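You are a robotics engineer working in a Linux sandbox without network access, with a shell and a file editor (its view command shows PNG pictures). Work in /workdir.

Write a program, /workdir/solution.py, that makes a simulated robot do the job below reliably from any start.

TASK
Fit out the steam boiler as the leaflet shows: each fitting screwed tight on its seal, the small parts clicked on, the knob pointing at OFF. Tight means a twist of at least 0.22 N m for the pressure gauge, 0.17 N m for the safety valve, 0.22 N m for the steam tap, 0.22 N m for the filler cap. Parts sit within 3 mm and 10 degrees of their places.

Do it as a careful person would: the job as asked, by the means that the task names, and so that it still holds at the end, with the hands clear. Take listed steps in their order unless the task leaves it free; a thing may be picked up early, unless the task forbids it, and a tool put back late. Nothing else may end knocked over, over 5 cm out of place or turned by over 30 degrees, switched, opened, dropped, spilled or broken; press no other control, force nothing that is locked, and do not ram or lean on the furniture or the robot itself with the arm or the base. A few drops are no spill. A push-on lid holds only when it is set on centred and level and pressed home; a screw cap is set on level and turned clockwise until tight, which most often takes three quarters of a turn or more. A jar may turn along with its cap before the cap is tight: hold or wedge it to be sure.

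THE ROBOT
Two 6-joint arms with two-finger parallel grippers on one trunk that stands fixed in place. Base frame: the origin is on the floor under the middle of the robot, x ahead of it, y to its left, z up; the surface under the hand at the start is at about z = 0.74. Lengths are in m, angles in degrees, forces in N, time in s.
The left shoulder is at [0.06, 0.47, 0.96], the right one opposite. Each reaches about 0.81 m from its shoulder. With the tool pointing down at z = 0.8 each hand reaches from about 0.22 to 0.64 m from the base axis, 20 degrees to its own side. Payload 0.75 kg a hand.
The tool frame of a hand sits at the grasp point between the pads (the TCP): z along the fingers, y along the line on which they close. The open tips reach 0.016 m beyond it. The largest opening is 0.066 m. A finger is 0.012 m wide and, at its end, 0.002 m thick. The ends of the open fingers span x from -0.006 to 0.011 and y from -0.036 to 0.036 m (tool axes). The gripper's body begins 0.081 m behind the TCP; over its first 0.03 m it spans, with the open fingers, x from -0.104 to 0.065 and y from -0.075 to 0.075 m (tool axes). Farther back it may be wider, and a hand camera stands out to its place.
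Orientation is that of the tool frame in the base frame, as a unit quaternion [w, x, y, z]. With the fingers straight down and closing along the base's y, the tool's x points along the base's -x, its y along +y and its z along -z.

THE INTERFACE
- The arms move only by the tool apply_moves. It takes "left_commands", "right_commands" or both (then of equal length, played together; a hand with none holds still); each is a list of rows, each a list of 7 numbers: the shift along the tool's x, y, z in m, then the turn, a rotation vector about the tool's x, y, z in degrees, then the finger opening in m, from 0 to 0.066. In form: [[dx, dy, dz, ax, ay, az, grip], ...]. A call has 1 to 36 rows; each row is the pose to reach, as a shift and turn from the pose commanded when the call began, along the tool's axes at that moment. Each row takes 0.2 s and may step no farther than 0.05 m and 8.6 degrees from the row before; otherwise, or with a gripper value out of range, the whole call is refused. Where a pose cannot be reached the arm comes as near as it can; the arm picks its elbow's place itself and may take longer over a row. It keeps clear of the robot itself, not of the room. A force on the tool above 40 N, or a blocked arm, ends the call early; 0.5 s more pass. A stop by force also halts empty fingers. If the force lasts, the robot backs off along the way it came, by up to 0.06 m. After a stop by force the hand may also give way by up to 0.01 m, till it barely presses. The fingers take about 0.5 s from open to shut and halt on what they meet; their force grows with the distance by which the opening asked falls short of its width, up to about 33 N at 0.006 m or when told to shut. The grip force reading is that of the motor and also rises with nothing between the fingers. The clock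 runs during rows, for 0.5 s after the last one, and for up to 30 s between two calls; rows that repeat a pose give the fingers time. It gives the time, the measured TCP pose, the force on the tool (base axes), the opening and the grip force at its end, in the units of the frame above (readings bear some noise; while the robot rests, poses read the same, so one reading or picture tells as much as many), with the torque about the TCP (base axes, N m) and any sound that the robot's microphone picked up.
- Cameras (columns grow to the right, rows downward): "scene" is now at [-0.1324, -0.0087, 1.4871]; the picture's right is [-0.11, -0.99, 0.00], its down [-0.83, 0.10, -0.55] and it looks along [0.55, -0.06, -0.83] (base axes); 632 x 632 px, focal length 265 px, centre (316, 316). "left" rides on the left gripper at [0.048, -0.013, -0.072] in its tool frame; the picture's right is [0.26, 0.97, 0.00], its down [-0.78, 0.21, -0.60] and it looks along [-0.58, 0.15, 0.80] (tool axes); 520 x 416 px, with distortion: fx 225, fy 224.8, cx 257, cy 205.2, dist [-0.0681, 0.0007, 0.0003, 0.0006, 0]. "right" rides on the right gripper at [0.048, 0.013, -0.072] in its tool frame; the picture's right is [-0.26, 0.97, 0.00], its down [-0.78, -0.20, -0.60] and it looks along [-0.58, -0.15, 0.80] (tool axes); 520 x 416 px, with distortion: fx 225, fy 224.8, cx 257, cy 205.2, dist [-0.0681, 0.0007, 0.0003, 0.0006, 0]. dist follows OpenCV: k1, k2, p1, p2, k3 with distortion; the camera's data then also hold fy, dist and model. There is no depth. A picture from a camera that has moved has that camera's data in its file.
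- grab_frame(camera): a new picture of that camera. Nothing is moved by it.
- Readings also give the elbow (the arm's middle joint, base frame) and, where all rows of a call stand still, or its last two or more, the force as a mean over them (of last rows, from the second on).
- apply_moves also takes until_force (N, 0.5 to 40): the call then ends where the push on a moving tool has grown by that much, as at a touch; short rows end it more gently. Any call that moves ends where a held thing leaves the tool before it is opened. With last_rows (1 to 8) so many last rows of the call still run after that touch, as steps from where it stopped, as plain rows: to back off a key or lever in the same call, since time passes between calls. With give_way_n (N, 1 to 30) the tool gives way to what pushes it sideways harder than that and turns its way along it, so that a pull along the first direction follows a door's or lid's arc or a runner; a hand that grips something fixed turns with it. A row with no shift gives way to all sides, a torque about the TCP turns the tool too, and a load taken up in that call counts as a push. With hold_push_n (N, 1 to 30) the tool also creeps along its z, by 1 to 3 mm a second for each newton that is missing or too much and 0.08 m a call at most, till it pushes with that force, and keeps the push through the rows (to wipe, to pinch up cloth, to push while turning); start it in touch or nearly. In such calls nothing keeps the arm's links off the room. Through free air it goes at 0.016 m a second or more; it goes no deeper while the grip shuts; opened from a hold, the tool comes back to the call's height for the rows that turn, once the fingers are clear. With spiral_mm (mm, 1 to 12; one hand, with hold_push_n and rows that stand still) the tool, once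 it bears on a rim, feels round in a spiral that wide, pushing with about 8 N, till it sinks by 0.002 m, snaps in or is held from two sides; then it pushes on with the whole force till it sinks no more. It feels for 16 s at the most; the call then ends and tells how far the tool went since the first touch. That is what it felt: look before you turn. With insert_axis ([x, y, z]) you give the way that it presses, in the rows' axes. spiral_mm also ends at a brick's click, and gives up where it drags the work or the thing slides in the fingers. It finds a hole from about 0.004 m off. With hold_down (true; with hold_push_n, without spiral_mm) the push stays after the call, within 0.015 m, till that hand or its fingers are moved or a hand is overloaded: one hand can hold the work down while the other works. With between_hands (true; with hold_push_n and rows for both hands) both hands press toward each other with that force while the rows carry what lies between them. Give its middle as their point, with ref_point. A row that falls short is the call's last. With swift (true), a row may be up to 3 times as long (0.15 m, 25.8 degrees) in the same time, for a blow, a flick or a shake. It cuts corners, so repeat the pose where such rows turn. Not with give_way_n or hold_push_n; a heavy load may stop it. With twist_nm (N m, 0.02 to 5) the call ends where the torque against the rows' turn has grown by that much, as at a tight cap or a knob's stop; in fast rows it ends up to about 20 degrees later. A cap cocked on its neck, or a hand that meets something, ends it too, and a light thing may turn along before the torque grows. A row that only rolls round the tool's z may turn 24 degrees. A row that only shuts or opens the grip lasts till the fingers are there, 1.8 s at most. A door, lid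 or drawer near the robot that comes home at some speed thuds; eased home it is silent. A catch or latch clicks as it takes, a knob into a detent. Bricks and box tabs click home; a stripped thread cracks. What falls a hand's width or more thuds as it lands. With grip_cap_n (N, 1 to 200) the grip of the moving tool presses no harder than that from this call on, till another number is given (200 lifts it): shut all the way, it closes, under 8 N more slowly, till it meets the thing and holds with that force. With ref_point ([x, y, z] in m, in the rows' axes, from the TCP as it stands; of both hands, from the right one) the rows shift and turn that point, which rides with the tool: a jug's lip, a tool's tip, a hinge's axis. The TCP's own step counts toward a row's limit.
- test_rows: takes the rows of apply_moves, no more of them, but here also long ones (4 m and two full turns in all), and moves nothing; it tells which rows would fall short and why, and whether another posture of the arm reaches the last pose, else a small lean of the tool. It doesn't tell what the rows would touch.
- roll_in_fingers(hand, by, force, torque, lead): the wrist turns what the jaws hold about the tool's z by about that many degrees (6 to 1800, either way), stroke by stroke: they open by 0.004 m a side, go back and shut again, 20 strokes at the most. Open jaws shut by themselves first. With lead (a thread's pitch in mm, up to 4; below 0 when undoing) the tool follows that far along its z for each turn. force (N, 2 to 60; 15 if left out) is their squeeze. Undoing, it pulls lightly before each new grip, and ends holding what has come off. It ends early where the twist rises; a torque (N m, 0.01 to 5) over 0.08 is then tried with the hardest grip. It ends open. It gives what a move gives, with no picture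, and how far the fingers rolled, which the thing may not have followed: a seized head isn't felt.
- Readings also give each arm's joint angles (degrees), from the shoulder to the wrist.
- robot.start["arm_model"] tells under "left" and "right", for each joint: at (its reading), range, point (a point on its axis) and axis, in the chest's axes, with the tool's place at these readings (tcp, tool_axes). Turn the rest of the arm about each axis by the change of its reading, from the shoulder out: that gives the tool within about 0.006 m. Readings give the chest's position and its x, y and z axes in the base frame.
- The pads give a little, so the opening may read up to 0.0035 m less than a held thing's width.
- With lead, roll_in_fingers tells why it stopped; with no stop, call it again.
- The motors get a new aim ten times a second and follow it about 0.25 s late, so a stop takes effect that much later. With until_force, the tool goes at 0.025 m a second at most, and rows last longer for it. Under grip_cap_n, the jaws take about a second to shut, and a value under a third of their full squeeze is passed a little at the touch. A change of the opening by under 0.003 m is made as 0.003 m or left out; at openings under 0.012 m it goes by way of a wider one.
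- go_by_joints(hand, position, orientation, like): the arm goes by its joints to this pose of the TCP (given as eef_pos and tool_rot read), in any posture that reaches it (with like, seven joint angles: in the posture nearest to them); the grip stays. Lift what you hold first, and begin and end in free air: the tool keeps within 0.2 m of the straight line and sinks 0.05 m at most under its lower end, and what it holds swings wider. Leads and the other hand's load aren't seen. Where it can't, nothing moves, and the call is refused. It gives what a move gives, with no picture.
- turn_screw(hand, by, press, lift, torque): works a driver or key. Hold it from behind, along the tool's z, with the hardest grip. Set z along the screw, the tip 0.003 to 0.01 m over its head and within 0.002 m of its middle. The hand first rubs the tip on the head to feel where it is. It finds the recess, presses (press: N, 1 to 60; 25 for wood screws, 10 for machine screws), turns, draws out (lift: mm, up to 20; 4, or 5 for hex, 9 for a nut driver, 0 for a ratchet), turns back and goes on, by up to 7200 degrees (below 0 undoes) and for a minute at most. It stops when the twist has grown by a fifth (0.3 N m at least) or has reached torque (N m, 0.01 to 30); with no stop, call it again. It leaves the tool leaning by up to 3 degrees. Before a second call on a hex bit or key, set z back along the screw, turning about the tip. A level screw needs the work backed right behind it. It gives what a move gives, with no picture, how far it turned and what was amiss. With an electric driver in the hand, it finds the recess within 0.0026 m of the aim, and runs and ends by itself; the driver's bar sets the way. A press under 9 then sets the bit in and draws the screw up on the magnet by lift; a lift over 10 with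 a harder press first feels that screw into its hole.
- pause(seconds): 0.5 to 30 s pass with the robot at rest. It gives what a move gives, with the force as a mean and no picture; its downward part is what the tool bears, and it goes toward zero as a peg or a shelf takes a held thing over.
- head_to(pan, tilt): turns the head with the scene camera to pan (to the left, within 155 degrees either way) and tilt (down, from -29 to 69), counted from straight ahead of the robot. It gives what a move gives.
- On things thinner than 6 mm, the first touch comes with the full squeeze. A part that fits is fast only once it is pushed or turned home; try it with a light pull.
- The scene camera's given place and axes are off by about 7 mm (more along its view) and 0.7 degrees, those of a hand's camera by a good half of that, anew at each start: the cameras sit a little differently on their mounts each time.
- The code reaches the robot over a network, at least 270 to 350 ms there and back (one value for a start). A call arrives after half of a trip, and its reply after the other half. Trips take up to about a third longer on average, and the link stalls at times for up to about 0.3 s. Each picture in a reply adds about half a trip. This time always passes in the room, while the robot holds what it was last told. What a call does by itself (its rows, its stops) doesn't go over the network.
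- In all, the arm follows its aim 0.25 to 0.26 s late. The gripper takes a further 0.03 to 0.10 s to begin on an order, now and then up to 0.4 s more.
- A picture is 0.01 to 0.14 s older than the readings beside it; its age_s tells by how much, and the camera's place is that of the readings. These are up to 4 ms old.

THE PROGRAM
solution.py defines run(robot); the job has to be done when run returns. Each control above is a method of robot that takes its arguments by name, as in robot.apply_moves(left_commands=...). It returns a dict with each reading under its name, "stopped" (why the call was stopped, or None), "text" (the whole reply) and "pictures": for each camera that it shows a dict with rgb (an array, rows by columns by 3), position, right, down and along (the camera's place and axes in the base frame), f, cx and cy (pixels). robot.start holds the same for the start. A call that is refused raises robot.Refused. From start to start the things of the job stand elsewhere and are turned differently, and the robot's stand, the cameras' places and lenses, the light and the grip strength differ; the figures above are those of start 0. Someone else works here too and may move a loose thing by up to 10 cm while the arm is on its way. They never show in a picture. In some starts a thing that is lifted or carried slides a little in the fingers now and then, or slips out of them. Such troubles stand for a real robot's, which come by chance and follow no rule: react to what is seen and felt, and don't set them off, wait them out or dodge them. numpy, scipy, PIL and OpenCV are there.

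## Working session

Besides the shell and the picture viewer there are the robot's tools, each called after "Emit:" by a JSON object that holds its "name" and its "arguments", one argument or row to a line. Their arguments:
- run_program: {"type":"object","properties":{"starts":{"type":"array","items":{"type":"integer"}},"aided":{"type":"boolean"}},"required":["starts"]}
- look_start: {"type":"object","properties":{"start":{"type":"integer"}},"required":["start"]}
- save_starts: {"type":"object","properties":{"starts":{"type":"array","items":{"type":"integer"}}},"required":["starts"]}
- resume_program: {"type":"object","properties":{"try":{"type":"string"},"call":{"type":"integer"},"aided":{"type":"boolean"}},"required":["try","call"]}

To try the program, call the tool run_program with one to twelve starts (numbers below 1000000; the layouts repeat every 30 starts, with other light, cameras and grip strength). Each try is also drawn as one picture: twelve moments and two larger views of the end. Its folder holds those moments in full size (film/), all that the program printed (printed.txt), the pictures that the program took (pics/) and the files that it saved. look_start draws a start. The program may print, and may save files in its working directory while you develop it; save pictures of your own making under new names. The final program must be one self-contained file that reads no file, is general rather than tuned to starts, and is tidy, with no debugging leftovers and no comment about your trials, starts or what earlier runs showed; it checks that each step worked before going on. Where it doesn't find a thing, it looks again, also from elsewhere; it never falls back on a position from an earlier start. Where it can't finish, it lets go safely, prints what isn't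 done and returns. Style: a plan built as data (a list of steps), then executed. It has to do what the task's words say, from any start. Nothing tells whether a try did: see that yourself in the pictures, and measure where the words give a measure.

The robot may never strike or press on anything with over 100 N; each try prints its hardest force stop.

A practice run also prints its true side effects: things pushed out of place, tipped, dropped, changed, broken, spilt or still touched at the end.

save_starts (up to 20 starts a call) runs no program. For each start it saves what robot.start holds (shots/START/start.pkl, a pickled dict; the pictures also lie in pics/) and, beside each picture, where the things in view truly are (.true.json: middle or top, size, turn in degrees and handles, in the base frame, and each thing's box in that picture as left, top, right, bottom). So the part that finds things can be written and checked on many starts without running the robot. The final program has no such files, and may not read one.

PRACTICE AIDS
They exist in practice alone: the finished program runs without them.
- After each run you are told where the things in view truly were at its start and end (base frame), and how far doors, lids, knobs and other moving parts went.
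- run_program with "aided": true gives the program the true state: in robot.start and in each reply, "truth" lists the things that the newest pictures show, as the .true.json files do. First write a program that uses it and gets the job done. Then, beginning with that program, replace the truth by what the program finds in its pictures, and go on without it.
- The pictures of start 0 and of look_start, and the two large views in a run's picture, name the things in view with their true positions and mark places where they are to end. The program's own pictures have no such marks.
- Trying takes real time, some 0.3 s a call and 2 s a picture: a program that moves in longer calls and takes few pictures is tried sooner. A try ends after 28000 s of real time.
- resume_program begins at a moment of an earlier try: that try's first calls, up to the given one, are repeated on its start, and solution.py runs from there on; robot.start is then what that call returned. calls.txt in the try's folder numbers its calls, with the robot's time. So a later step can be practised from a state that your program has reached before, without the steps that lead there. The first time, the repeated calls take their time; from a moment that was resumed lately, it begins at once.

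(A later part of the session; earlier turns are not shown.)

View /tmp/m.png

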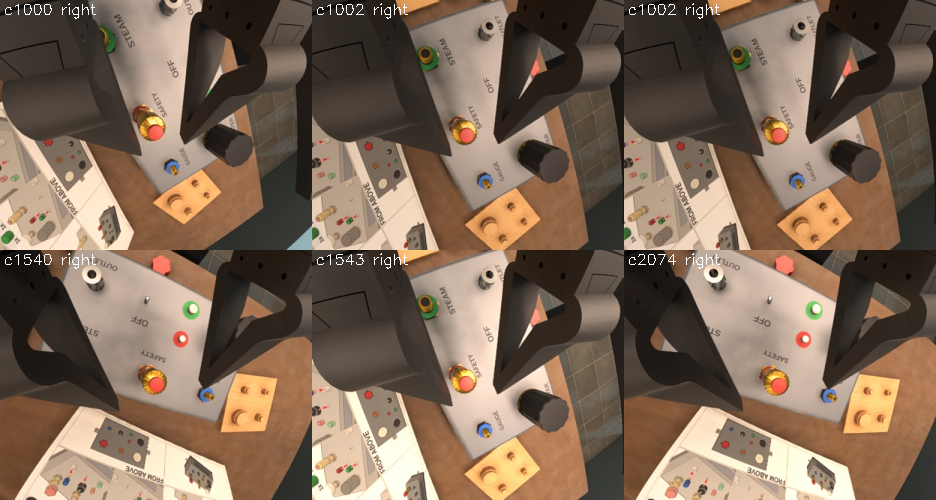

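```bash
cd /workdir; wc -l src/*.py; cp -r src dev/src_v16; cat src/g_world.py
```

```text
   114 src/a_geometry.py
   348 src/b_arm.py
   132 src/c_space.py
   131 src/d_solids.py
   223 src/e_vision.py
   211 src/f_things.py
   421 src/g_world.py
   108 src/h_moves.py
   250 src/i_grasps.py
   354 src/j_hands.py
   309 src/k_mates.py
    26 src/l_plan.py
    21 src/m_run.py
  2648 total


# ---------------------------------------------------------------------------- what is known of the scene

# The unknowns of the calibration, with their usual sizes: for each arm its joint offsets, its camera's
# mount and its footing; then the height and tilt of the robot's stand, and the boiler's shift and turn.
ARM_DOUBT = [1.0, 0.6, 0.6, 3.0, 2.0, 3.5] + [3.5 * MM] * 3 + [0.35] * 3 + [1.5 * MM] * 3 + [0.15] * 2
DOUBT = np.diag(ARM_DOUBT * 2 + [2 * MM, 0.3, 0.3, 0.012, 0.012, 1.2]) ** 2
OWN = {'left': slice(0, 17), 'right': slice(17, 34)}
CELL = 0.004
FAINT, LIKELY, SURE = 0.26, 0.38, 0.72
GRID = np.stack(np.meshgrid(np.arange(0.235, 0.83, CELL), np.arange(-0.66, 0.66, CELL), indexing='ij'), -1)


def from_above(side, point, tilt=0.0, azimuth=0.0, roll=0.0):
    """A tool pose pointing down at a point, leaning outward from the shoulder or by an azimuth from that."""
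    outward = heading(np.asarray(point) - SHOULDER[side])
    return shift(*np.moveaxis(point, -1, 0)) @ rot('z', outward + azimuth) @ rot('y', 180 - tilt) @ rot('z', roll)


def on_peg(thing, T, tilt=25):
    return thing.is_ring and tilt_of(T) < tilt and abs(T[2, 3] - TABLE - PEG_SEAT - MM) < 0.006


def on_site(thing, T):
    return not thing.is_ring and tilt_of(T) < 10 and any(norm(gap(T, haunt)[:3]) < 0.005 for haunt in thing.haunts)


def lies_flat(thing, T):
    return thing.is_ring and tilt_of(T) < 25


def leaning(ring):
    """The pose, from its seat, of a ring that leans on its peg with the far edge on the board."""
    return shift(0, -0.008, 0) @ rot('x', np.degrees(np.arcsin(min(0.0127 / ring.radius, 0.92))))


class World:
    """The arms' true joint angles, the boiler's place and the things' places, all worked out from pictures."""

    def __init__(self, robot):
        self.robot = robot
        self.arms = {}
        self.arms.update({side: Arm(robot, side, self.arms) for side in SIDES})
        self.things = make_things()
        self.rng = np.random.default_rng(0)
        self.errors, self.doubt = np.zeros(len(DOUBT)), DOUBT
        self.first_views, self.last_views, self.tints = {}, {}, dict.fromkeys(SIDES, 1.0)
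        self.boiler_guess = self.leaflet = self.last_taken = None
        self.dragged = np.zeros(3)  # how far prying has shifted the seal board

    # The calibration

    def mount(self, side, errors):
        return nudge(nominal_mount(side), errors[..., OWN[side]][..., 6:12])

    def stand(self, side, errors):
        zero = 0 * errors[..., :1]
        footing = nudge(np.eye(4), np.concatenate([errors[..., OWN[side]][..., 12:], zero], -1), SHOULDER[side])
        whole = np.concatenate([zero, zero, errors[..., 34:37], zero], -1)
        return nudge(np.eye(4), whole, np.array([0.45, 0, TABLE])) @ footing

    def camera(self, view, errors=None):
        errors = self.errors if errors is None else errors
        tool = forward(view.side, view.read + errors[..., OWN[view.side]][..., :6])
        return self.stand(view.side, errors) @ tool @ self.mount(view.side, errors)

    def boiler_at(self, errors):
        return shift(errors[..., 37], errors[..., 38]) @ self.boiler_guess @ rot('z', errors[..., 39])

    @property
    def boiler(self):
        return self.boiler_at(self.errors)

    def adopt(self, errors, doubt):
        self.errors, self.doubt = errors, doubt
        for side, arm in self.arms.items():
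            arm.offset, arm.mount, arm.stand = errors[OWN[side]][:6], self.mount(side, errors), self.stand(side, errors)

    def calibrate(self, targets, search_with=(), least=0.25):
        """Updates the calibration from (view, shape, place, others), if the pictures bear the fit out."""
        targets = [(view, shape, lambda x, place=place: place(self.errors + x), others)
                   for view, shape, place, others in targets]
        start, reaches = None, (3, 2, 2)
        if search_with:
            backdrops = [Backdrop(view, others) for view, _, _, others in targets]
            seeds = self.rng.multivariate_normal(0 * self.errors, 0.6 * self.doubt, 500)
            start, _ = search(lambda x: np.mean([backdrop.overlap(shape, target[2](x)) for backdrop, target, shapes
                                                 in zip(backdrops, targets, search_with) for shape in shapes], 0),
                              0.3 * self.doubt, seeds, rounds=10)
            reaches = (9, 7, 5, 4, 3, 2, 2)
        x, doubt, outlines = fit(targets, self.doubt, start, reaches)
        trusted = bool(agreement(outlines) > least and sum(outline.support for outline in outlines) > 40)
        if trusted:
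            self.adopt(self.errors + x, doubt)
        return trusted

    def finger_targets(self, view):
        return [(view, finger, lambda errors, s=s: inverse(self.mount(view.side, errors)) @ shift(y=s * view.width / 2),
                 self.hand_bodies(view)[2:]) for finger, s in zip(FINGER, (1, -1))]

    def boiler_target(self, view):
        others = [body for body in self.bodies(view) if body[0] not in (BOILER, BOILER_DECK)]
        return view, BOILER, lambda errors: inverse(self.camera(view, errors)) @ self.boiler_at(errors), others

    def calibrate_mount(self, view):
        """Fits the camera's mount to the open fingers in its picture."""
        self.first_views[view.side] = view
        self.calibrate(self.finger_targets(view), [[finger] for finger in FINGER])

    def calibrate_on_boiler(self, view, searching=False):
        view.shows_boiler = self.calibrate([self.boiler_target(view)], [[BOILER, BOILER_MARKS]] * searching)
        return view.shows_boiler

    def calibrate_afresh(self, views):
        """Solves for the whole calibration from all these views at once."""
        for _ in range(2):
            targets = [target for view in views for target in (self.boiler_target(view), *self.finger_targets(view))]
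            self.adopt(*fit(targets, DOUBT, self.errors, (10, 7, 4, 3, 2, 2))[:2])

    def calibrate_colours(self, views):
        """Takes a camera's colour cast from the boiler's grey top in its views."""
        top, colours = apply(self.boiler, np.mgrid[-0.08:0.09:0.01, -0.14:0.14:0.01, :1].reshape(3, -1).T), []
        for view in views:
            rays = unit(apply(inverse(self.camera(view)), top))
            pixels = view.project(rays)
            colours.extend(view.raw[view.cells(pixels[view.contains(pixels) & (cast(self.bodies(view), rays)[1] == DECK)])])
        if colours:
            red, _, blue = np.median(colours, 0)
            self.tints[views[0].side] = np.clip(red / blue / BOILER_TINT, 0.75, 1.33)
        for view in views:
            view.balance(self.tints[view.side])

    def find_fixtures(self, picture):
        """A first place for the boiler, and the leaflet's, from a picture of the head camera."""
        view = View(picture)
        back = inverse(pose(picture['position'], np.array([picture['right'], picture['down'], picture['along']]).T))
        backdrop = Backdrop(view, [])

        def place(x, height):
            return shift(x[..., 0], x[..., 1], height + x[..., 2]) @ rot('z', x[..., 3])

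        def locate(shapes, xs, ys, height, turn_doubt):
            seeds = np.array([(x, y, 0, 0) for x in xs for y in ys])
            doubt = np.diag([0.008, 0.008, 0.005, turn_doubt]) ** 2
            x, score = search(lambda x: np.mean([backdrop.overlap(shape, back @ place(x, height))
                                                 for shape in shapes], 0), doubt, seeds)
            x += fit([(view, shapes[0], lambda dx: back @ place(x + dx, height), [])], doubt)[0]
            return place(x * [1, 1, 0, 1], height), score

        across = np.arange(-0.2, 0.21, 0.012)
        boiler, score = locate([BOILER, BOILER_MARKS], np.arange(0.36, 0.61, 0.012), across, TABLE + BOILER_HEIGHT, 1)
        self.boiler_guess = pose(boiler[:3, 3])
        self.leaflet = locate([LEAFLET], np.arange(0.64, 0.79, 0.02), across[::2], TABLE, 4)[0]
        return score > 0.05

    def refit_leaflet(self, views):
        """Places the leaflet by the hands' views, as the head's does not tell its distance well."""
        def place(x):
            return self.leaflet @ shift(x[..., 0], x[..., 1]) @ rot('z', x[..., 2])

        targets = [(view, LEAFLET, lambda x, back=inverse(self.camera(view)): back @ place(x),
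                    [body for body in self.bodies(view) if body[0] is not LEAFLET]) for view in views]
        fits = [fit(targets, np.diag([0.03, 0.02, 2]) ** 2, np.array([x, 0, 0]), (14, 9, 5, 3, 2))
                for x in (0.02, 0, -0.02, -0.04, -0.06, -0.08)]
        self.leaflet = place(max(fits, key=lambda found: agreement(found[2]))[0])

    # What stands where

    def placed(self, without=()):
        held = [arm.held for arm in self.arms.values()]
        return [thing for thing in self.things.values()
                if thing.T is not None and thing not in without and thing not in held]

    def bulks(self, without=()):
        bulks = ROOM_BULKS + [LEAFLET_BULK.moved(self.leaflet)] + [bulk.moved(self.boiler) for bulk in BOILER_BULKS]
        return bulks + [bulk.moved(thing.T) for thing in self.placed(without) for bulk in thing.bulks]

    def hand_bodies(self, view, without=()):
        back = inverse(self.arms[view.side].mount)
        load = [] if view.held is None or view.held in without else [(view.held.shape, back @ view.in_hand)]
        return [(shape, back @ shift(y=s * view.width / 2)) for pair in (FINGER, KNUCKLE)
                for shape, s in zip(pair, (1, -1))] + load

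    def bodies(self, view, without=()):
        """All known bodies in the frame of a view's camera."""
        back = inverse(self.camera(view))
        standing = [(shape, self.boiler) for shape in (BOILER, BOILER_DECK, BOILER_FOOT, OFF_TABLE)]
        standing += [(shape, self.leaflet) for shape in (LEAFLET, LEAFLET_FOOT)]
        standing += [(thing.shape, thing.T) for thing in self.placed(without)]
        return self.hand_bodies(view, without) + [(shape, back @ T) for shape, T in standing]

    def floor(self, xy):
        """The height of what a thing would rest on at these places."""
        supports = [bulk.moved(self.boiler) for bulk in BOILER_BULKS]
        supports += [bulk.moved(thing.T) for thing in self.placed() if thing.colour == WOOD for bulk in thing.bulks]
        height = np.full(xy.shape[:-1], TABLE)
        for bulk in supports:
            inside = bulk.distance(np.concatenate([xy, np.full(height.shape + (1,), bulk.T[2, 3])], -1)) < 0
            height = np.maximum(height, inside * (bulk.T[2, 3] + bulk.half[2]))
        return height

    # Looking

    def look(self, arm):
        view = View(self.robot.grab_frame(camera=arm.side)['pictures'][arm.side], self.tints[arm.side])
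        view.side, view.read, view.width = arm.side, arm.read, arm.width
        view.held, view.in_hand, view.window = arm.held, arm.in_hand, None
        self.last_views[arm.side] = view
        return view

    def sharpness(self, view, camera, points, distance):
        """From 0 to 1, how well a view from that pose would show each point, past the open or loaded fingers."""
        view = self.first_views[view.side] if view.held is None else view
        if view.window is None:
            clear = np.isinf(Backdrop(view, self.hand_bodies(view)).distance)
            view.window = cv2.erode(clear.astype(np.uint8), np.ones((7, 7) if view.held is None else (3, 3))) > 0
        local = apply(inverse(camera), points)
        pixels, far = view.project(local), norm(local, axis=1)
        shows = view.contains(pixels, 20) & (local[:, 2] > 0.6 * far) & view.window[view.cells(pixels, 4)]
        rays = unit(points - camera[:3, 3])
        for solid, T in ((BOILER_BOX, self.boiler), (LEAFLET.solids[0], self.leaflet)):
            shows &= solid.hit(apply(inverse(T), camera[:3, 3]), rays @ T[:3, :3]) > far
        return shows * np.minimum(1, (distance / far) ** 2) * ramp(-rays[:, 2], 0.2, 0.65)

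    def coverage(self, views, points, distance):
        return sum(self.sharpness(view, self.camera(view), points, distance) for view in views)

    def balls(self, arm):
        balls = hand_balls(max(arm.grip, arm.width))
        return balls if arm.held is None else np.vstack([balls, arm.held.surface(arm.in_hand) + [0, 0, 0, 0.002]])

    def vantage(self, arm, points, worth, distance, bulks, unlike=()):
        """How much of what is worth seeing a hand's camera can show, and from which joint angles;
        postures like those of the given views count less."""
        count, uniform = 2000, self.rng.uniform
        back = uniform(0.7, 1.25, count) * distance - 0.075
        tools = from_above(arm.side, points[self.rng.choice(len(points), count, p=worth / worth.sum())],
                           uniform(0, 55, count), uniform(-130, 130, count), uniform(-180, 180, count)) \
            @ shift(uniform(-0.05, 0.4, count) * back - 0.01, 0, -back)
        q = arm.joints_for(tools)
        usable = np.flatnonzero((slack(q) > 2) & (q[:, 2] > 48) & (tools[:, 1, 3] * SIGN[arm.side] > -0.15))[:250]
        if len(usable):
            usable = usable[clearance(tools[usable], self.balls(arm), bulks) > 0.022][:110]
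        like = (self.first_views if arm.held is None else self.last_views)[arm.side]
        gains = np.array([worth @ self.sharpness(like, tools[i] @ arm.mount, points, distance) for i in usable])
        gains /= 1 + np.abs(q[usable] - arm.q).max(1) / 700
        for view in unlike:
            gains *= ramp(norm((q[usable] - view.read) * [2, 1.5, 1.5, 1, 1, 0.7], axis=1), 10, 130)
        return (gains.max(), q[usable[gains.argmax()]]) if len(gains) else (0.0, None)

    # Finding things

    def refine(self, thing, T, views, doubt, shape=None, reaches=(6, 5, 4, 3, 2, 2)):
        """The pose near T at which the thing's outline lies on the pictures' edges, and how well it does."""
        shape, centre = shape or thing.shape, thing.middle
        scenes = [(view, inverse(self.camera(view)), self.bodies(view, [thing])) for view in views]
        x, _, outlines = fit([(view, shape, lambda x, back=back: back @ vary(T, centre, x), others)
                              for view, back, others in scenes], np.diag(doubt) ** 2, reaches=reaches)
        return vary(T, centre, x), outlines

    def best_spin(self, thing, T, views, shape):
        """T turned about its axis to where a spout, a mark or a corner shows."""
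        period = thing.period or 1
        spins = T @ rot('z', wrap(np.arange(0, period, 90 if thing.colour == WOOD else 15), period))
        lowest = np.array([thing.lowest(spin) for spin in spins])
        spins = spins[lowest > lowest.max() - 0.003]
        scenes = [(view, inverse(self.camera(view)), self.bodies(view, [thing])) for view in views]
        return T if len(spins) == 1 else max(spins, key=lambda spin: sum(
            Outline(view, shape, back @ spin, others, 3).support for view, back, others in scenes))

    def floors(self, xy, radius):
        """The heights of the ground at a place and all round it."""
        return self.floor(xy + radius * np.vstack([(0, 0), rot('z', AZIMUTHS)[:, :2, 0]]))

    def peg_seats(self, thing):
        board = self.things['seal board']
        return [board.T @ PEG_SEATS[thing.name]] if thing.is_ring and board.T is not None else []

    def uneven(self, thing, T):
        """Whether there is a step in the ground that the thing may lie across, or a wall that a ring may lean on."""
        centre = apply(T, thing.shape.centre)
        floors = self.floors(centre[:2], thing.shape.radius)
        steps = (floors > floors.min() + 3 * MM) & (thing.is_ring | (floors < centre[2] + 2 * MM))
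        return thing.colour != WOOD and not on_peg(thing, T, 8) and not on_site(thing, T) and steps.any()

    def rest_doubt(self, thing, T, spread, swing):
        """How far a resting thing may be from T, in the order of vary(); on level ground its tilt is known."""
        uneven, lying = self.uneven(thing, T), abs(T[2, 2]) < 0.8
        tipping = 8 if thing.is_ring and (uneven or tilt_of(T) > 8) else 4 if uneven else 2 if lying else 0.3
        return np.array([spread, spread, (4 if uneven else 2) * MM, tipping, tipping, swing if lying else 0.1, 10])

    def grounded(self, thing, T, rest):
        """T at the height of a peg's seat, or of a resting pose if the ground is even, or else over the ground."""
        if on_peg(thing, T, 8):
            return shift(*T[:2, 3], TABLE + PEG_SEAT)
        if on_site(thing, T):
            return T
        if self.uneven(thing, T):
            foot = min(apply(T, thing.shape.corners), key=lambda corner: corner[2])
            return above(T, max(0, self.floors(foot[:2], 0.006).min() - foot[2]))
        return above(T, apply(rest, thing.middle)[2] - apply(T, thing.middle)[2])

    def sightings(self, thing, colour, height, backdrops):
        """The places where most views show a patch of one of the thing's colours, that high over the ground."""
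        points = np.dstack([GRID, self.floor(GRID) + height])
        seen = weight = 0
        for backdrop in backdrops:
            local = apply(inverse(self.camera(backdrop.view)), points)
            shows, likeness = backdrop.evidence(local, colour)
            shows = (shows == 1) / (norm(local, axis=-1) ** 2 + 0.05) * 0.1
            seen, weight = seen + shows * likeness, weight + shows
        size = 0.4 * thing.shape.radius / CELL
        near, wide = (cv2.GaussianBlur(seen / (weight + 0.15), (0, 0), size * k) for k in (1, 2.5))
        response = near - 0.7 * wide
        peaks = (response == cv2.dilate(response, np.ones((2 * int(2 * size) + 3,) * 2))) & (response > 0.06)
        return GRID[peaks][np.argsort(-response[peaks])[:4]]

    def try_at(self, thing, T, backdrops, pivot=None, part=None):
        """The merit of the best pose for the thing resting about as at T, turned anyhow round a pivot, and that pose."""
        shape, tilt = thing.whole, tilt_of(T)
        probes = apply(T, shape.centre) + 0.6 * shape.radius * np.vstack([np.eye(3), -np.eye(3)[:2]])
        shown = [self.coverage([backdrop.view], probes, 0.1).mean() for backdrop in backdrops]
        backdrops = [backdrops[i] for i in np.argsort(shown)[::-1][:3] if shown[i] > 0.15 * max(shown)]
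        if not backdrops:
            return 0.0, None
        views, lying = [backdrop.view for backdrop in backdrops], 20 < tilt < 160
        pivot = thing.middle if pivot is None else pivot
        backs = [inverse(self.camera(view)) for view in views]

        def overlap(poses):
            return np.mean([backdrop.overlap(part or shape, back @ poses) for backdrop, back in zip(backdrops, backs)], 0)

        yaws, spins = range(0, 360 if lying else 1, 20), range(0, thing.period or 1, 90 if lying else 15)
        seeds = np.array([(0, 0, 0, 0, 0, yaw, spin) for yaw in yaws for spin in spins], float)
        doubt = self.rest_doubt(thing, T, 0.002 + 0.12 * shape.radius, 12)
        x, score = search(lambda x: overlap(vary(T, pivot, x)), np.diag(doubt) ** 2, seeds)
        best, reaches = (0.0, None), (24, 24, 18, 18, 12, 6, 4) if shape.radius > 0.08 else (6, 4)
        credit = 0.1 * on_site(thing, T) - thing.habit * (abs(tilt - thing.tilts[0]) > 20)
        for flip in (0, 180)[:1 + lying]:
            if (score > 0.1 or credit > 0) and best[0] < SURE:
                found, _ = self.refine(thing, vary(T, pivot, x + flip * np.eye(7)[5]), views, doubt, shape, reaches)
                found = self.best_spin(thing, found, views, shape)
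                found, outlines = self.refine(thing, found, views, doubt, shape, (4, 3, 2))
                merit = agreement(outlines) + 0.3 * overlap(found[None])[0] + credit
                best = max(best, (merit, self.grounded(thing, found, T)), key=lambda claim: claim[0])
        return best

    def leads(self, thing, backdrops):
        """Yields the poses round which a thing is to be sought, likely ones first, with the rest of what try_at takes."""
        pegs = self.peg_seats(thing)
        for T in pegs + thing.haunts + thing.expected + [above(T, 3 * MM) @ rot('y', 21) for T in pegs]:
            yield T, thing.middle
        for T in pegs:
            yield T @ leaning(thing), inverse(leaning(thing))[:3, 3]
        for tilt, (colour, part) in product(thing.tilts, thing.clues.items()):
            patch = thing.patch(colour)
            *beside, height = apply(thing.resting(tilt, 0, 0, 0), patch)
            places = self.sightings(thing, colour, height, backdrops)
            for xy in places:
                yield thing.resting(tilt, *xy - beside, self.floor(xy)), patch, part
            for xy, lean in product(places, (28, 55, 85) * thing.is_ring):
                for floor in np.unique(self.floors(xy, thing.radius))[:2]:
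                    yield thing.resting(lean, *xy, floor), patch

    def claim(self, thing, backdrops):
        """The merit of the thing's likeliest pose in these views, and that pose."""
        best = (0.0, None)
        for T, *how in self.leads(thing, backdrops):
            best = max(best, self.try_at(thing, T, backdrops, *how), key=lambda found: found[0])
            if best[0] >= SURE:
                break
        return best

    def identify(self, views):
        """Places the things that are not yet placed: the wooden ones in turn, then whichever shows best."""
        missing = [thing for thing in self.things.values() if thing.T is None]
        for group in [[t] for t in missing if t.colour == WOOD] + [[t for t in missing if t.colour != WOOD]]:
            claims = {}
            while group:
                if len(claims) < len(group):
                    backdrops = [Backdrop(view, self.bodies(view)) for view in views]
                    claims.update({thing: self.claim(thing, backdrops) for thing in group if thing not in claims})
                winner = max(group, key=lambda thing: claims[thing][0])
                if claims[winner][0] < LIKELY:
                    break
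                winner.T = claims.pop(winner)[1]
                group.remove(winner)
                claims = {thing: (merit, T) for thing, (merit, T) in claims.items() if T is None or norm(
                    apply(T, thing.middle) - winner.centre) > 0.7 * (thing.shape.radius + winner.shape.radius)}

    def follow_board(self, views):
        """Follows the seal board, which shifts at a touch, and the rings that still sit on its pegs."""
        board, riders = self.things['seal board'], [thing for thing in self.placed() if on_peg(thing, thing.T, 8)]
        if board.T is None or self.coverage(views, board.centre[None], 0.2)[0] < 0.5:
            return
        riders = [ring for ring in riders if norm(gap(ring.T, self.peg_seats(ring)[0])[:3]) < 0.015]
        for ring in riders:
            ring.T = None
        board.whole = laden(board, riders)
        merit, T = self.try_at(board, board.T, [Backdrop(view, self.bodies(view, [board])) for view in views])
        if merit > LIKELY and abs(gap(T, board.T)[5]) < 40:
            board.T = T
        for ring in riders:
            ring.T = self.peg_seats(ring)[0]

    def review(self, views):
        """Places anew whatever these views show not to be where it was, and what is missing."""
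        self.follow_board(views)
        gone = {}
        for thing in self.placed():
            if not thing.fitted and self.coverage(views, thing.centre[None], 0.2)[0] > 0.9:
                backdrops = [Backdrop(view, self.bodies(view, [thing])) for view in views]
                merit, T = self.try_at(thing, thing.T, backdrops)
                if merit < LIKELY:
                    gone[thing], thing.T = thing.T, None
                elif norm(apply(T, thing.middle) - thing.centre) > 0.006:
                    thing.T = T
        self.identify(views)
        for thing, T in gone.items():
            thing.T = T if thing.T is None else thing.T
```

```bash
cd /workdir; cat src/k_mates.py src/l_plan.py src/m_run.py
```

```text
# ---------------------------------------------------------------------------- fitting things on the boiler

THREAD_TURN = 1080
MOST_TWIST = 0.3
NIP = 8
TRIES = 10


class Fitter(Handler):
    """The ways in which a part goes on: each takes up the work wherever it stands."""

    def is_on(self, thing, step):
        T = inverse(self.boiler @ on_boiler(step.site, 0)) @ thing.T
        highest = max((step.entry + step.rest) / 2, step.rest + 4) * MM
        return not thing.jammed and norm(T[:2, 3]) < 3 * MM and T[2, 3] < highest and tilt_of(T) < 24 + 8 * thing.is_ring

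    def check_seated(self, thing, step, within):
        if abs(thing.T[2, 3] - self.boiler[2, 3] - step.seat * MM) > within or not self.is_on(thing, step):
            thing.jammed = thing.misses % 4 == 3
            raise Trouble(f'the {thing.name} is not down on its seat')

    def fetch(self, thing, step):
        """Gets a part into a hand; returns that arm and the pose, in the boiler's frame, that it is to rest in."""
        thing.jammed, thing.turned = False, 0
        goals = self.by_spin(thing, self.boiler @ on_boiler(step.site, step.rest), step.spins, self.bulks([thing]))
        arm, rest = self.bring(thing, goals)
        facing = (rest @ arm.grasp.tool @ arm.in_hand)[:3, 0]  # it may have turned in the fingers
        return arm, inverse(self.boiler) @ max((T for T, _ in goals), key=lambda T: T[:3, 0] @ facing)

    def lay_ready(self, thing, step):
        """Moves a part into the open if it lies behind the boiler, or would be hard to take once the parts before
        it are on."""
        before = {self.things[other.part]: self.boiler @ on_boiler(other.site, other.seat)
                  for other in FITTING[:[other.part for other in FITTING].index(step.part)]}
        bulks = self.bulks([thing, *before]) + [bulk.moved(T) for other, T in before.items() for bulk in other.bulks]
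        x, y, _ = apply(inverse(self.boiler), thing.centre)
        if x > 0.09 and abs(y) < 0.15 or self.taking_costs(thing, thing.T, bulks).min() > TAKEABLE - 1:
            self.move_aside(thing)

    def insert(self, thing, step):
        """Brings a part and slides it on till it rests, feeling round where it does not go on at once; returns
        the arm and the tool pose at which the part would be home."""
        (arm, rest), depth = self.fetch(thing, step), (step.entry - step.rest) * MM
        for _ in range(3):
            target, end = self.line_up(arm, step.site, rest, step.entry * MM), arm.in_hand[:3, 3]
            left = arm.sink(target, end, patience=2)
            if left > depth / 2:
                target = arm.rub(target, end)
                left = arm.sink(target, end, patience=2)
            if left < depth / 2:
                return arm, pose(UP * (step.seat - step.rest) * MM - arm.error(target, end)[:3] * [1, 1, 0]) @ target
            arm.relax()
            self.rise(arm, 0.025)
        raise Trouble(f'the {thing.name} does not go on')

    def press(self, thing, step, width, across=0 * UP, aside=0 * UP, **forces):
        """Presses a part home with the fingertips that far apart (mm); returns the arm and the height left."""
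        hold, seat = Hold(thing.height / MM, width, 0, leans=(0, 60)), self.boiler @ on_boiler(step.site, step.seat)
        bulks = [bulk for bulk in self.bulks([thing]) if norm(bulk.T[:2, 3] - seat[:2, 3]) > 0.002]
        grasp = self.best_grasp(hold, seat, bulks, across)
        arm, clear = grasp.arm, (step.rest - step.seat + 4) * MM
        self.hover(arm, above(seat @ grasp.tool, clear - 0.015), hold.width)
        for height, within in ((0.01, 3 * MM), (0, 0.8 * MM)):
            target = self.boiler_seen(self.look(arm), step.site) @ inverse(self.boiler) @ pose(aside) @ seat @ grasp.tool
            arm.home_in(above(target, clear + height), grasp.point, within)
        left = arm.push(target, grasp.point, **forces)
        self.set_grip(arm, hold.opening(0.005))
        self.rise(arm, pace=0.15)
        self.set_grip(arm, WIDE)
        thing.T = unspun(above(seat, max(left, 0)), thing.T)
        return arm, left

    def slip_over(self, thing, step):
        """Slips a ring over the tip of its stud, and lets go only when it is seen to be in line. One that is held at
        a side is hooked on by its other side first."""
        arm, rest = self.fetch(thing, step)
        grip = apply(arm.grasp.tool, arm.grasp.point) * [1, 1, 0]
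        dip, pull = min(12, 0.14 / thing.radius), 0.7 * MM * unit(grip)
        rest = rest @ nudge(pose(pull), np.r_[0, 0, 0, dip * np.cross(unit(grip), UP)], grip)
        target = self.line_up(arm, step.site, rest @ pose(-2 * pull), step.entry * MM)
        if not arm.cradling:
            arm.sink(above(target, 1.5 * MM), arm.in_hand[:3, 3], patience=2)
            target = pose((self.boiler @ rest)[:3, :3] @ pull * 2) @ target
        for again in range(4):
            left = arm.sink(above(target, -2.5 * MM if arm.cradling else -MM), arm.in_hand[:3, 3], patience=2)
            view = self.look(arm)
            self.check_hand(arm, view)
            error = gap(self.boiler_seen(view, step.site) @ rest, arm.tool @ arm.in_hand)
            if norm(error[:2]) < (1.1 + 0.4 * again) * MM and norm(error[3:5]) < 21 and (again or left < 1.5 * MM):
                self.let_go(arm)
                return self.inspect(arm, thing, step.site)
            target = pose(error[:3]) @ arm.tool
            arm.home_in(above(target, -error[2]), arm.in_hand[:3, 3], 0.3 * MM)
        raise Trouble(f'the {thing.name} does not come into line')

    def lay_seal(self, thing, step):
        """Lays a seal on its stud and presses it down, on its high and its low side if it is tilted or binds."""
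        radius, hinge = thing.radius / MM, 0 * UP
        if not self.is_on(thing, step):
            self.slip_over(thing, step)
        for _ in range(5):
            if not self.is_on(thing, step):
                raise Trouble(f'the {thing.name} is not on its stud')
            slope = thing.T[:3, 2] * [1, 1, 0]
            hinge = unit(np.cross(UP, slope)) if norm(slope) > 0.17 else hinge
            arm, left = self.press(thing, step, 2 * radius - 8.2, hinge, slope * thing.height, hardest=21, enough=12)
            self.inspect(arm, thing, step.site)
            hinge = arm.tool[:3, 1]
            if left < 2 * MM:
                return self.check_seated(thing, step, 3.5 * MM)
        thing.jammed = True
        raise Trouble(f'the {thing.name} does not go down')

    def set_on(self, thing, step):
        if not self.is_on(thing, step):
            arm, _ = self.insert(thing, step)
            self.let_go(arm)
            self.inspect(arm, thing, step.site)
        if not self.is_on(thing, step):
            raise Trouble(f'the {thing.name} does not stand on its site')

    def drop_in(self, thing, step):
        self.set_on(thing, step)
        self.check_seated(thing, step, 5 * MM)

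    def click_on(self, thing, step):
        """Pushes a part on while it is held, and if that brings no click, harder from above."""
        arm = self.arms['left']
        clicks, seat = arm.clicks, self.boiler @ on_boiler(step.site, step.seat)
        try:
            if not thing.clicked and not self.is_on(thing, step):
                arm, target = self.insert(thing, step)
                if arm.clicks == clicks:
                    arm.push(target, arm.in_hand[:3, 3], hardest=18)
                self.let_go(arm)
            for _ in range(3):
                if thing.clicked or arm.clicks > clicks:
                    thing.T = unspun(seat, thing.T)
                    return
                arm, left = self.press(thing, step, 0, hardest=33)
                if left < -3 * MM:
                    raise Trouble(f'the {thing.name} is not on its site')
        finally:
            thing.clicked |= arm.clicks > clicks
        thing.jammed = not thing.clicked
        raise Trouble(f'the {thing.name} does not click')

    def best_stroke(self, thing, hold, longest=300):
        """The grasp from which the longest easy turn can be made, and that turn."""
        costs = self.grasp_costs([hold], thing.T, self.bulks([thing]))
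        worst, options = np.where(hold.fits, costs, np.inf), []
        for steps in range(1, longest // 15 + 1):
            worst = np.maximum(worst, np.roll(costs, steps, -1))
            options.append((worst.min() + 8 / steps, steps, worst.argmin()))
        cost, steps, index = min(options)
        if np.isinf(cost):
            raise Trouble(f'there is no room to turn the {thing.name}')
        return self.grasp_at([hold], np.unravel_index(index, costs.shape)), 15 * steps

    def look_over(self, thing, site):
        """Takes a camera over a part that can be turned; returns the part's pose from its site."""
        grasp, stroke = self.best_stroke(thing, thing.holds[0], 60)
        self.hover(grasp.arm, thing.T @ rot('z', -stroke / 2) @ grasp.tool, WIDE)
        return self.inspect(grasp.arm, thing, site)

    def surround(self, grasp, T, site):
        """Brings open fingers down round a part at pose T; returns how its arm's camera would correct T."""
        arm = grasp.arm
        self.hover(arm, T @ grasp.tool, grasp.hold.opening(0.005))
        for height, across in ((0.012, 3 * MM), (0, 1.2 * MM)):
            seen = self.boiler_seen(self.look(arm), site) @ inverse(self.boiler)
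            arm.home_in(above(seen @ T @ grasp.tool, height), grasp.point, across)
        return seen

    def swing(self, grasp, T, start, end, lead=0.0, **options):
        """Turns the hand clockwise round the axis of pose T; returns the angle that it got to."""
        arm, angles = grasp.arm, np.linspace(start, end, int(abs(end - start) / 2) + 2)
        path = arm.joints_for(T @ shift(z=-lead * (angles - start) / 360) @ rot('z', -angles) @ grasp.tool)
        return end if arm.follow(path[1:], **options) else angles[np.abs(path - arm.q).sum(1).argmin()]

    def clamp(self, thing, grasp):
        """Grips a part for turning, no harder than lets it slip before a thread can come to harm."""
        self.shut(grasp.arm, thing, grasp.hold, (1.1 + 0.1 * thing.misses) / grasp.hold.width)

    def unclamp(self, grasp):
        if not grasp.arm.in_step:
            grasp.arm.relax()
        self.set_grip(grasp.arm, grasp.hold.opening(0.004))

    def wrench(self, thing, grasp, T, stroke, pace, lead=0.0):
        """Grips a part, turns it and lets it go; returns the angle turned, and whether the twist stopped the hand."""
        self.clamp(thing, grasp)
        angle = self.swing(grasp, T, 0, stroke, lead, pace=pace, twist_nm=MOST_TWIST)
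        stopped = 'torque' in grasp.arm.stop
        self.unclamp(grasp)
        return angle, stopped

    def twists(self, grasp, T, stroke):
        """Makes a stroke in short turns, and yields the twist read after each; it is infinite if it stops the hand."""
        for angle in range(0, stroke, NIP):
            self.swing(grasp, T, angle, angle + NIP, pace=0.25, twist_nm=MOST_TWIST)
            yield np.inf if 'torque' in grasp.arm.stop else grasp.arm.twist(T)

    def run_down(self, thing, step):
        """Turns a part stroke by stroke till its thread is used up."""
        def place():
            height = step.seat + (step.rest - step.seat) * max(0, 1 - thing.turned / THREAD_TURN)
            return unspun(self.boiler @ on_boiler(step.site, height), thing.T)

        thing.T, lead = place(), (step.rest - step.seat) * MM * 360 / THREAD_TURN
        grasp, stroke = self.best_stroke(thing, thing.holds[0])
        arm, seen = grasp.arm, self.surround(grasp, thing.T, step.site)
        for _ in range(THREAD_TURN // stroke + 5):
            angle, stopped = self.wrench(thing, grasp, seen @ thing.T, stroke, 0.6, lead)
            thing.turned += angle
            thing.T = place()
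            if thing.turned > THREAD_TURN * (0.95 if stopped else 0.999):
                break
            if arm.in_step:
                self.swing(grasp, seen @ thing.T, angle, 0, pace=0.9)
            if not arm.in_step or norm(arm.error(seen @ thing.T @ grasp.tool, grasp.point)[:3]) > 4 * MM:
                self.rise(arm)
                seen = self.surround(grasp, thing.T, step.site)
        self.rise(arm)

    def pull_tight(self, thing, step):
        """Whether a slow stroke, with the fingers on the part's flats if it has any, meets the twist asked for,
        over what the same stroke reads in the air."""
        T = thing.T = unspun(self.boiler @ on_boiler(step.site, step.seat), thing.T)
        grasp, stroke = self.best_stroke(thing, thing.spanner or thing.holds[0], 45)
        self.hover(grasp.arm, T @ grasp.tool, WIDE)
        idle = np.clip(list(self.twists(grasp, above(T, HOVER), stroke)), 0.05, 0.5)
        T = self.surround(grasp, T, step.site) @ T
        self.clamp(thing, grasp)
        tight = any(twist - friction > 1.25 * step.twist for twist, friction in zip(self.twists(grasp, T, stroke), idle))
        self.unclamp(grasp)
        self.rise(grasp.arm, 0.06)
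        return tight

    def screw_on(self, thing, step):
        self.set_on(thing, step)
        for _ in range(3):
            if thing.turned < 0.95 * THREAD_TURN:
                self.run_down(thing, step)
            proud = ramp(self.look_over(thing, step.site)[2, 3] / MM, step.seat, step.rest)
            if proud < 0.65 and self.pull_tight(thing, step):
                return
            thing.turned = THREAD_TURN * min(1 - proud, 0.7)
        thing.jammed = proud > 0.65
        raise Trouble(f'the {thing.name} does not come tight')

    def click_and_point(self, thing, step):
        """Clicks a knob on, and turns it till its mark points along the boiler's x."""
        self.click_on(thing, step)
        for _ in range(6):
            off = heading(self.look_over(thing, step.site)[:3, 0])
            if abs(off) < 4:
                return
            thing.T = unspun(self.boiler @ on_boiler(step.site, step.seat), thing.T)
            grasp, stroke = self.best_stroke(thing, thing.holds[0], int(abs(off)) + 15)
            T = thing.T @ rot('z', -stroke * (off < 0))
            self.wrench(thing, grasp, self.surround(grasp, T, step.site) @ T, np.clip(off, -stroke, stroke), 0.2)
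            self.rise(grasp.arm)
        raise Trouble(f'the {thing.name} does not point at OFF')

    def recover(self, thing):
        """Clears the hands, and finds a part again, and any other that was being handled."""
        places, other = self.clear_hands(), self.last_taken
        if other not in (None, thing) and not other.fitted:
            with suppress(Hopeless):
                self.find(other, places)
        self.last_taken = None
        if not thing.clicked and thing.turned < 180:
            self.find(thing, places)

    def carry_out(self, step):
        """Does a step; after a trouble it clears the hands, finds the part again and goes on from there."""
        thing = self.things[step.part]
        heights = np.linspace(step.seat, step.entry, int((step.entry - step.seat) / 5) + 2)
        thing.haunts, thing.habit = [self.boiler @ on_boiler(step.site, height) for height in heights], 0.03
        if thing.is_ring:
            inner = norm(thing.shape.corners[:, :2], axis=1).min()
            for tilt in rot('y', np.array([20, 55])):  # hanging from the tip
                hang = shift(inner * (1 - tilt[0, 0]) - 0.75 * MM, 0, -0.85 * inner * tilt[0, 2]) @ tilt
                thing.haunts += list(self.boiler @ on_boiler(step.site, step.entry) @ rot('z', AZIMUTHS[::3]) @ hang)
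        for thing.misses in range(TRIES):
            try:
                if thing.misses or thing.T is None:
                    self.recover(thing)
                step.action(self, thing, step)
                thing.fitted = step.action is not Fitter.lay_ready
                return True
            except (Trouble, np.linalg.LinAlgError) as trouble:
                print(f'{step.part}, try {thing.misses + 1}: {trouble}')
                thing.trying, thing.failed = [], thing.failed + thing.trying
                if isinstance(trouble, Hopeless):
                    break
                if isinstance(trouble, Crowded):
                    with suppress(Trouble):
                        self.make_room(BETWEEN_ARMS, [thing])
        return False

    def withdraw(self):
        """Sets down what is held and takes both hands clear."""
        self.clear_hands()
        for side, arm in self.arms.items():
            self.travel(arm, self.rest_posture(side), None)


# ---------------------------------------------------------------------------- the job

# Heights are in mm over the boiler's top, for a part's lower end: where it enters its site, where it comes to
# rest by its own weight, and where it sits when it is home. The twist, in N m, makes a fitting tight; the spins
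# are the steps of AZIMUTHS by which a part may be turned on its site.
Step = namedtuple('Step', 'action part site entry rest seat twist spins', defaults=[0, range(len(AZIMUTHS))])
FITTING = [
    Step(Fitter.lay_seal, 'black seal', 'WATER', 30.8, 30.0, 4.6),
    Step(Fitter.lay_seal, 'green seal', 'STEAM', 22.8, 22.0, 4.6),
    Step(Fitter.lay_seal, 'red seal', 'SAFETY', 22.8, 21.5, 4.6),
    Step(Fitter.lay_seal, 'blue seal', 'GAUGE', 22.8, 21.5, 4.6),
    Step(Fitter.drop_in, 'strainer', 'WATER', 30.8, 8.8, 8.8),
    Step(Fitter.screw_on, 'filler cap', 'WATER', 30.8, 14.6, 8.6, twist=0.22),
    Step(Fitter.screw_on, 'safety valve', 'SAFETY', 22.8, 13.1, 8.6, twist=0.17),
    Step(Fitter.screw_on, 'steam tap', 'STEAM', 22.8, 13.1, 8.6, twist=0.22, spins=[*range(2, 7), *range(14, 19)]),
    Step(Fitter.screw_on, 'pressure gauge', 'GAUGE', 22.8, 13.1, 8.6, twist=0.22),
    Step(Fitter.click_on, 'red handwheel', 'STEAM', 66.1, 56.5, 55.0),
    Step(Fitter.click_on, 'green lens', 'green post', 8.6, 2.5, 0.0),
    Step(Fitter.click_on, 'red lens', 'red post', 8.6, 2.5, 0.0),
    Step(Fitter.click_on, 'blue stopper', 'OUTLET', 20.0, 5.0, 2.9),
    Step(Fitter.click_and_point, 'heat knob', 'knob pin', 11.8, 2.5, 0.0, spins=[0]),
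]
LAYING_READY = [step._replace(action=Fitter.lay_ready) for step in FITTING[6:] + FITTING[4:6]]
PLAN = 2 * LAYING_READY + FITTING  # twice, as one part may bar another's way


def attempt(action):
    for _ in range(3):
        try:
            action()
            return True
        except Trouble as trouble:
            print(f'{action.__name__}: {trouble}')
    return False


def run(robot):
    fitter = Fitter(robot)
    if attempt(fitter.survey):
        for step in PLAN:
            if not fitter.carry_out(step) and step in FITTING:
                break
        attempt(fitter.withdraw)
    missing = [step.part for step in FITTING if not fitter.things[step.part].fitted]
    print('Not fitted: ' + ', '.join(missing) if missing else 'The boiler is fitted out.')
```

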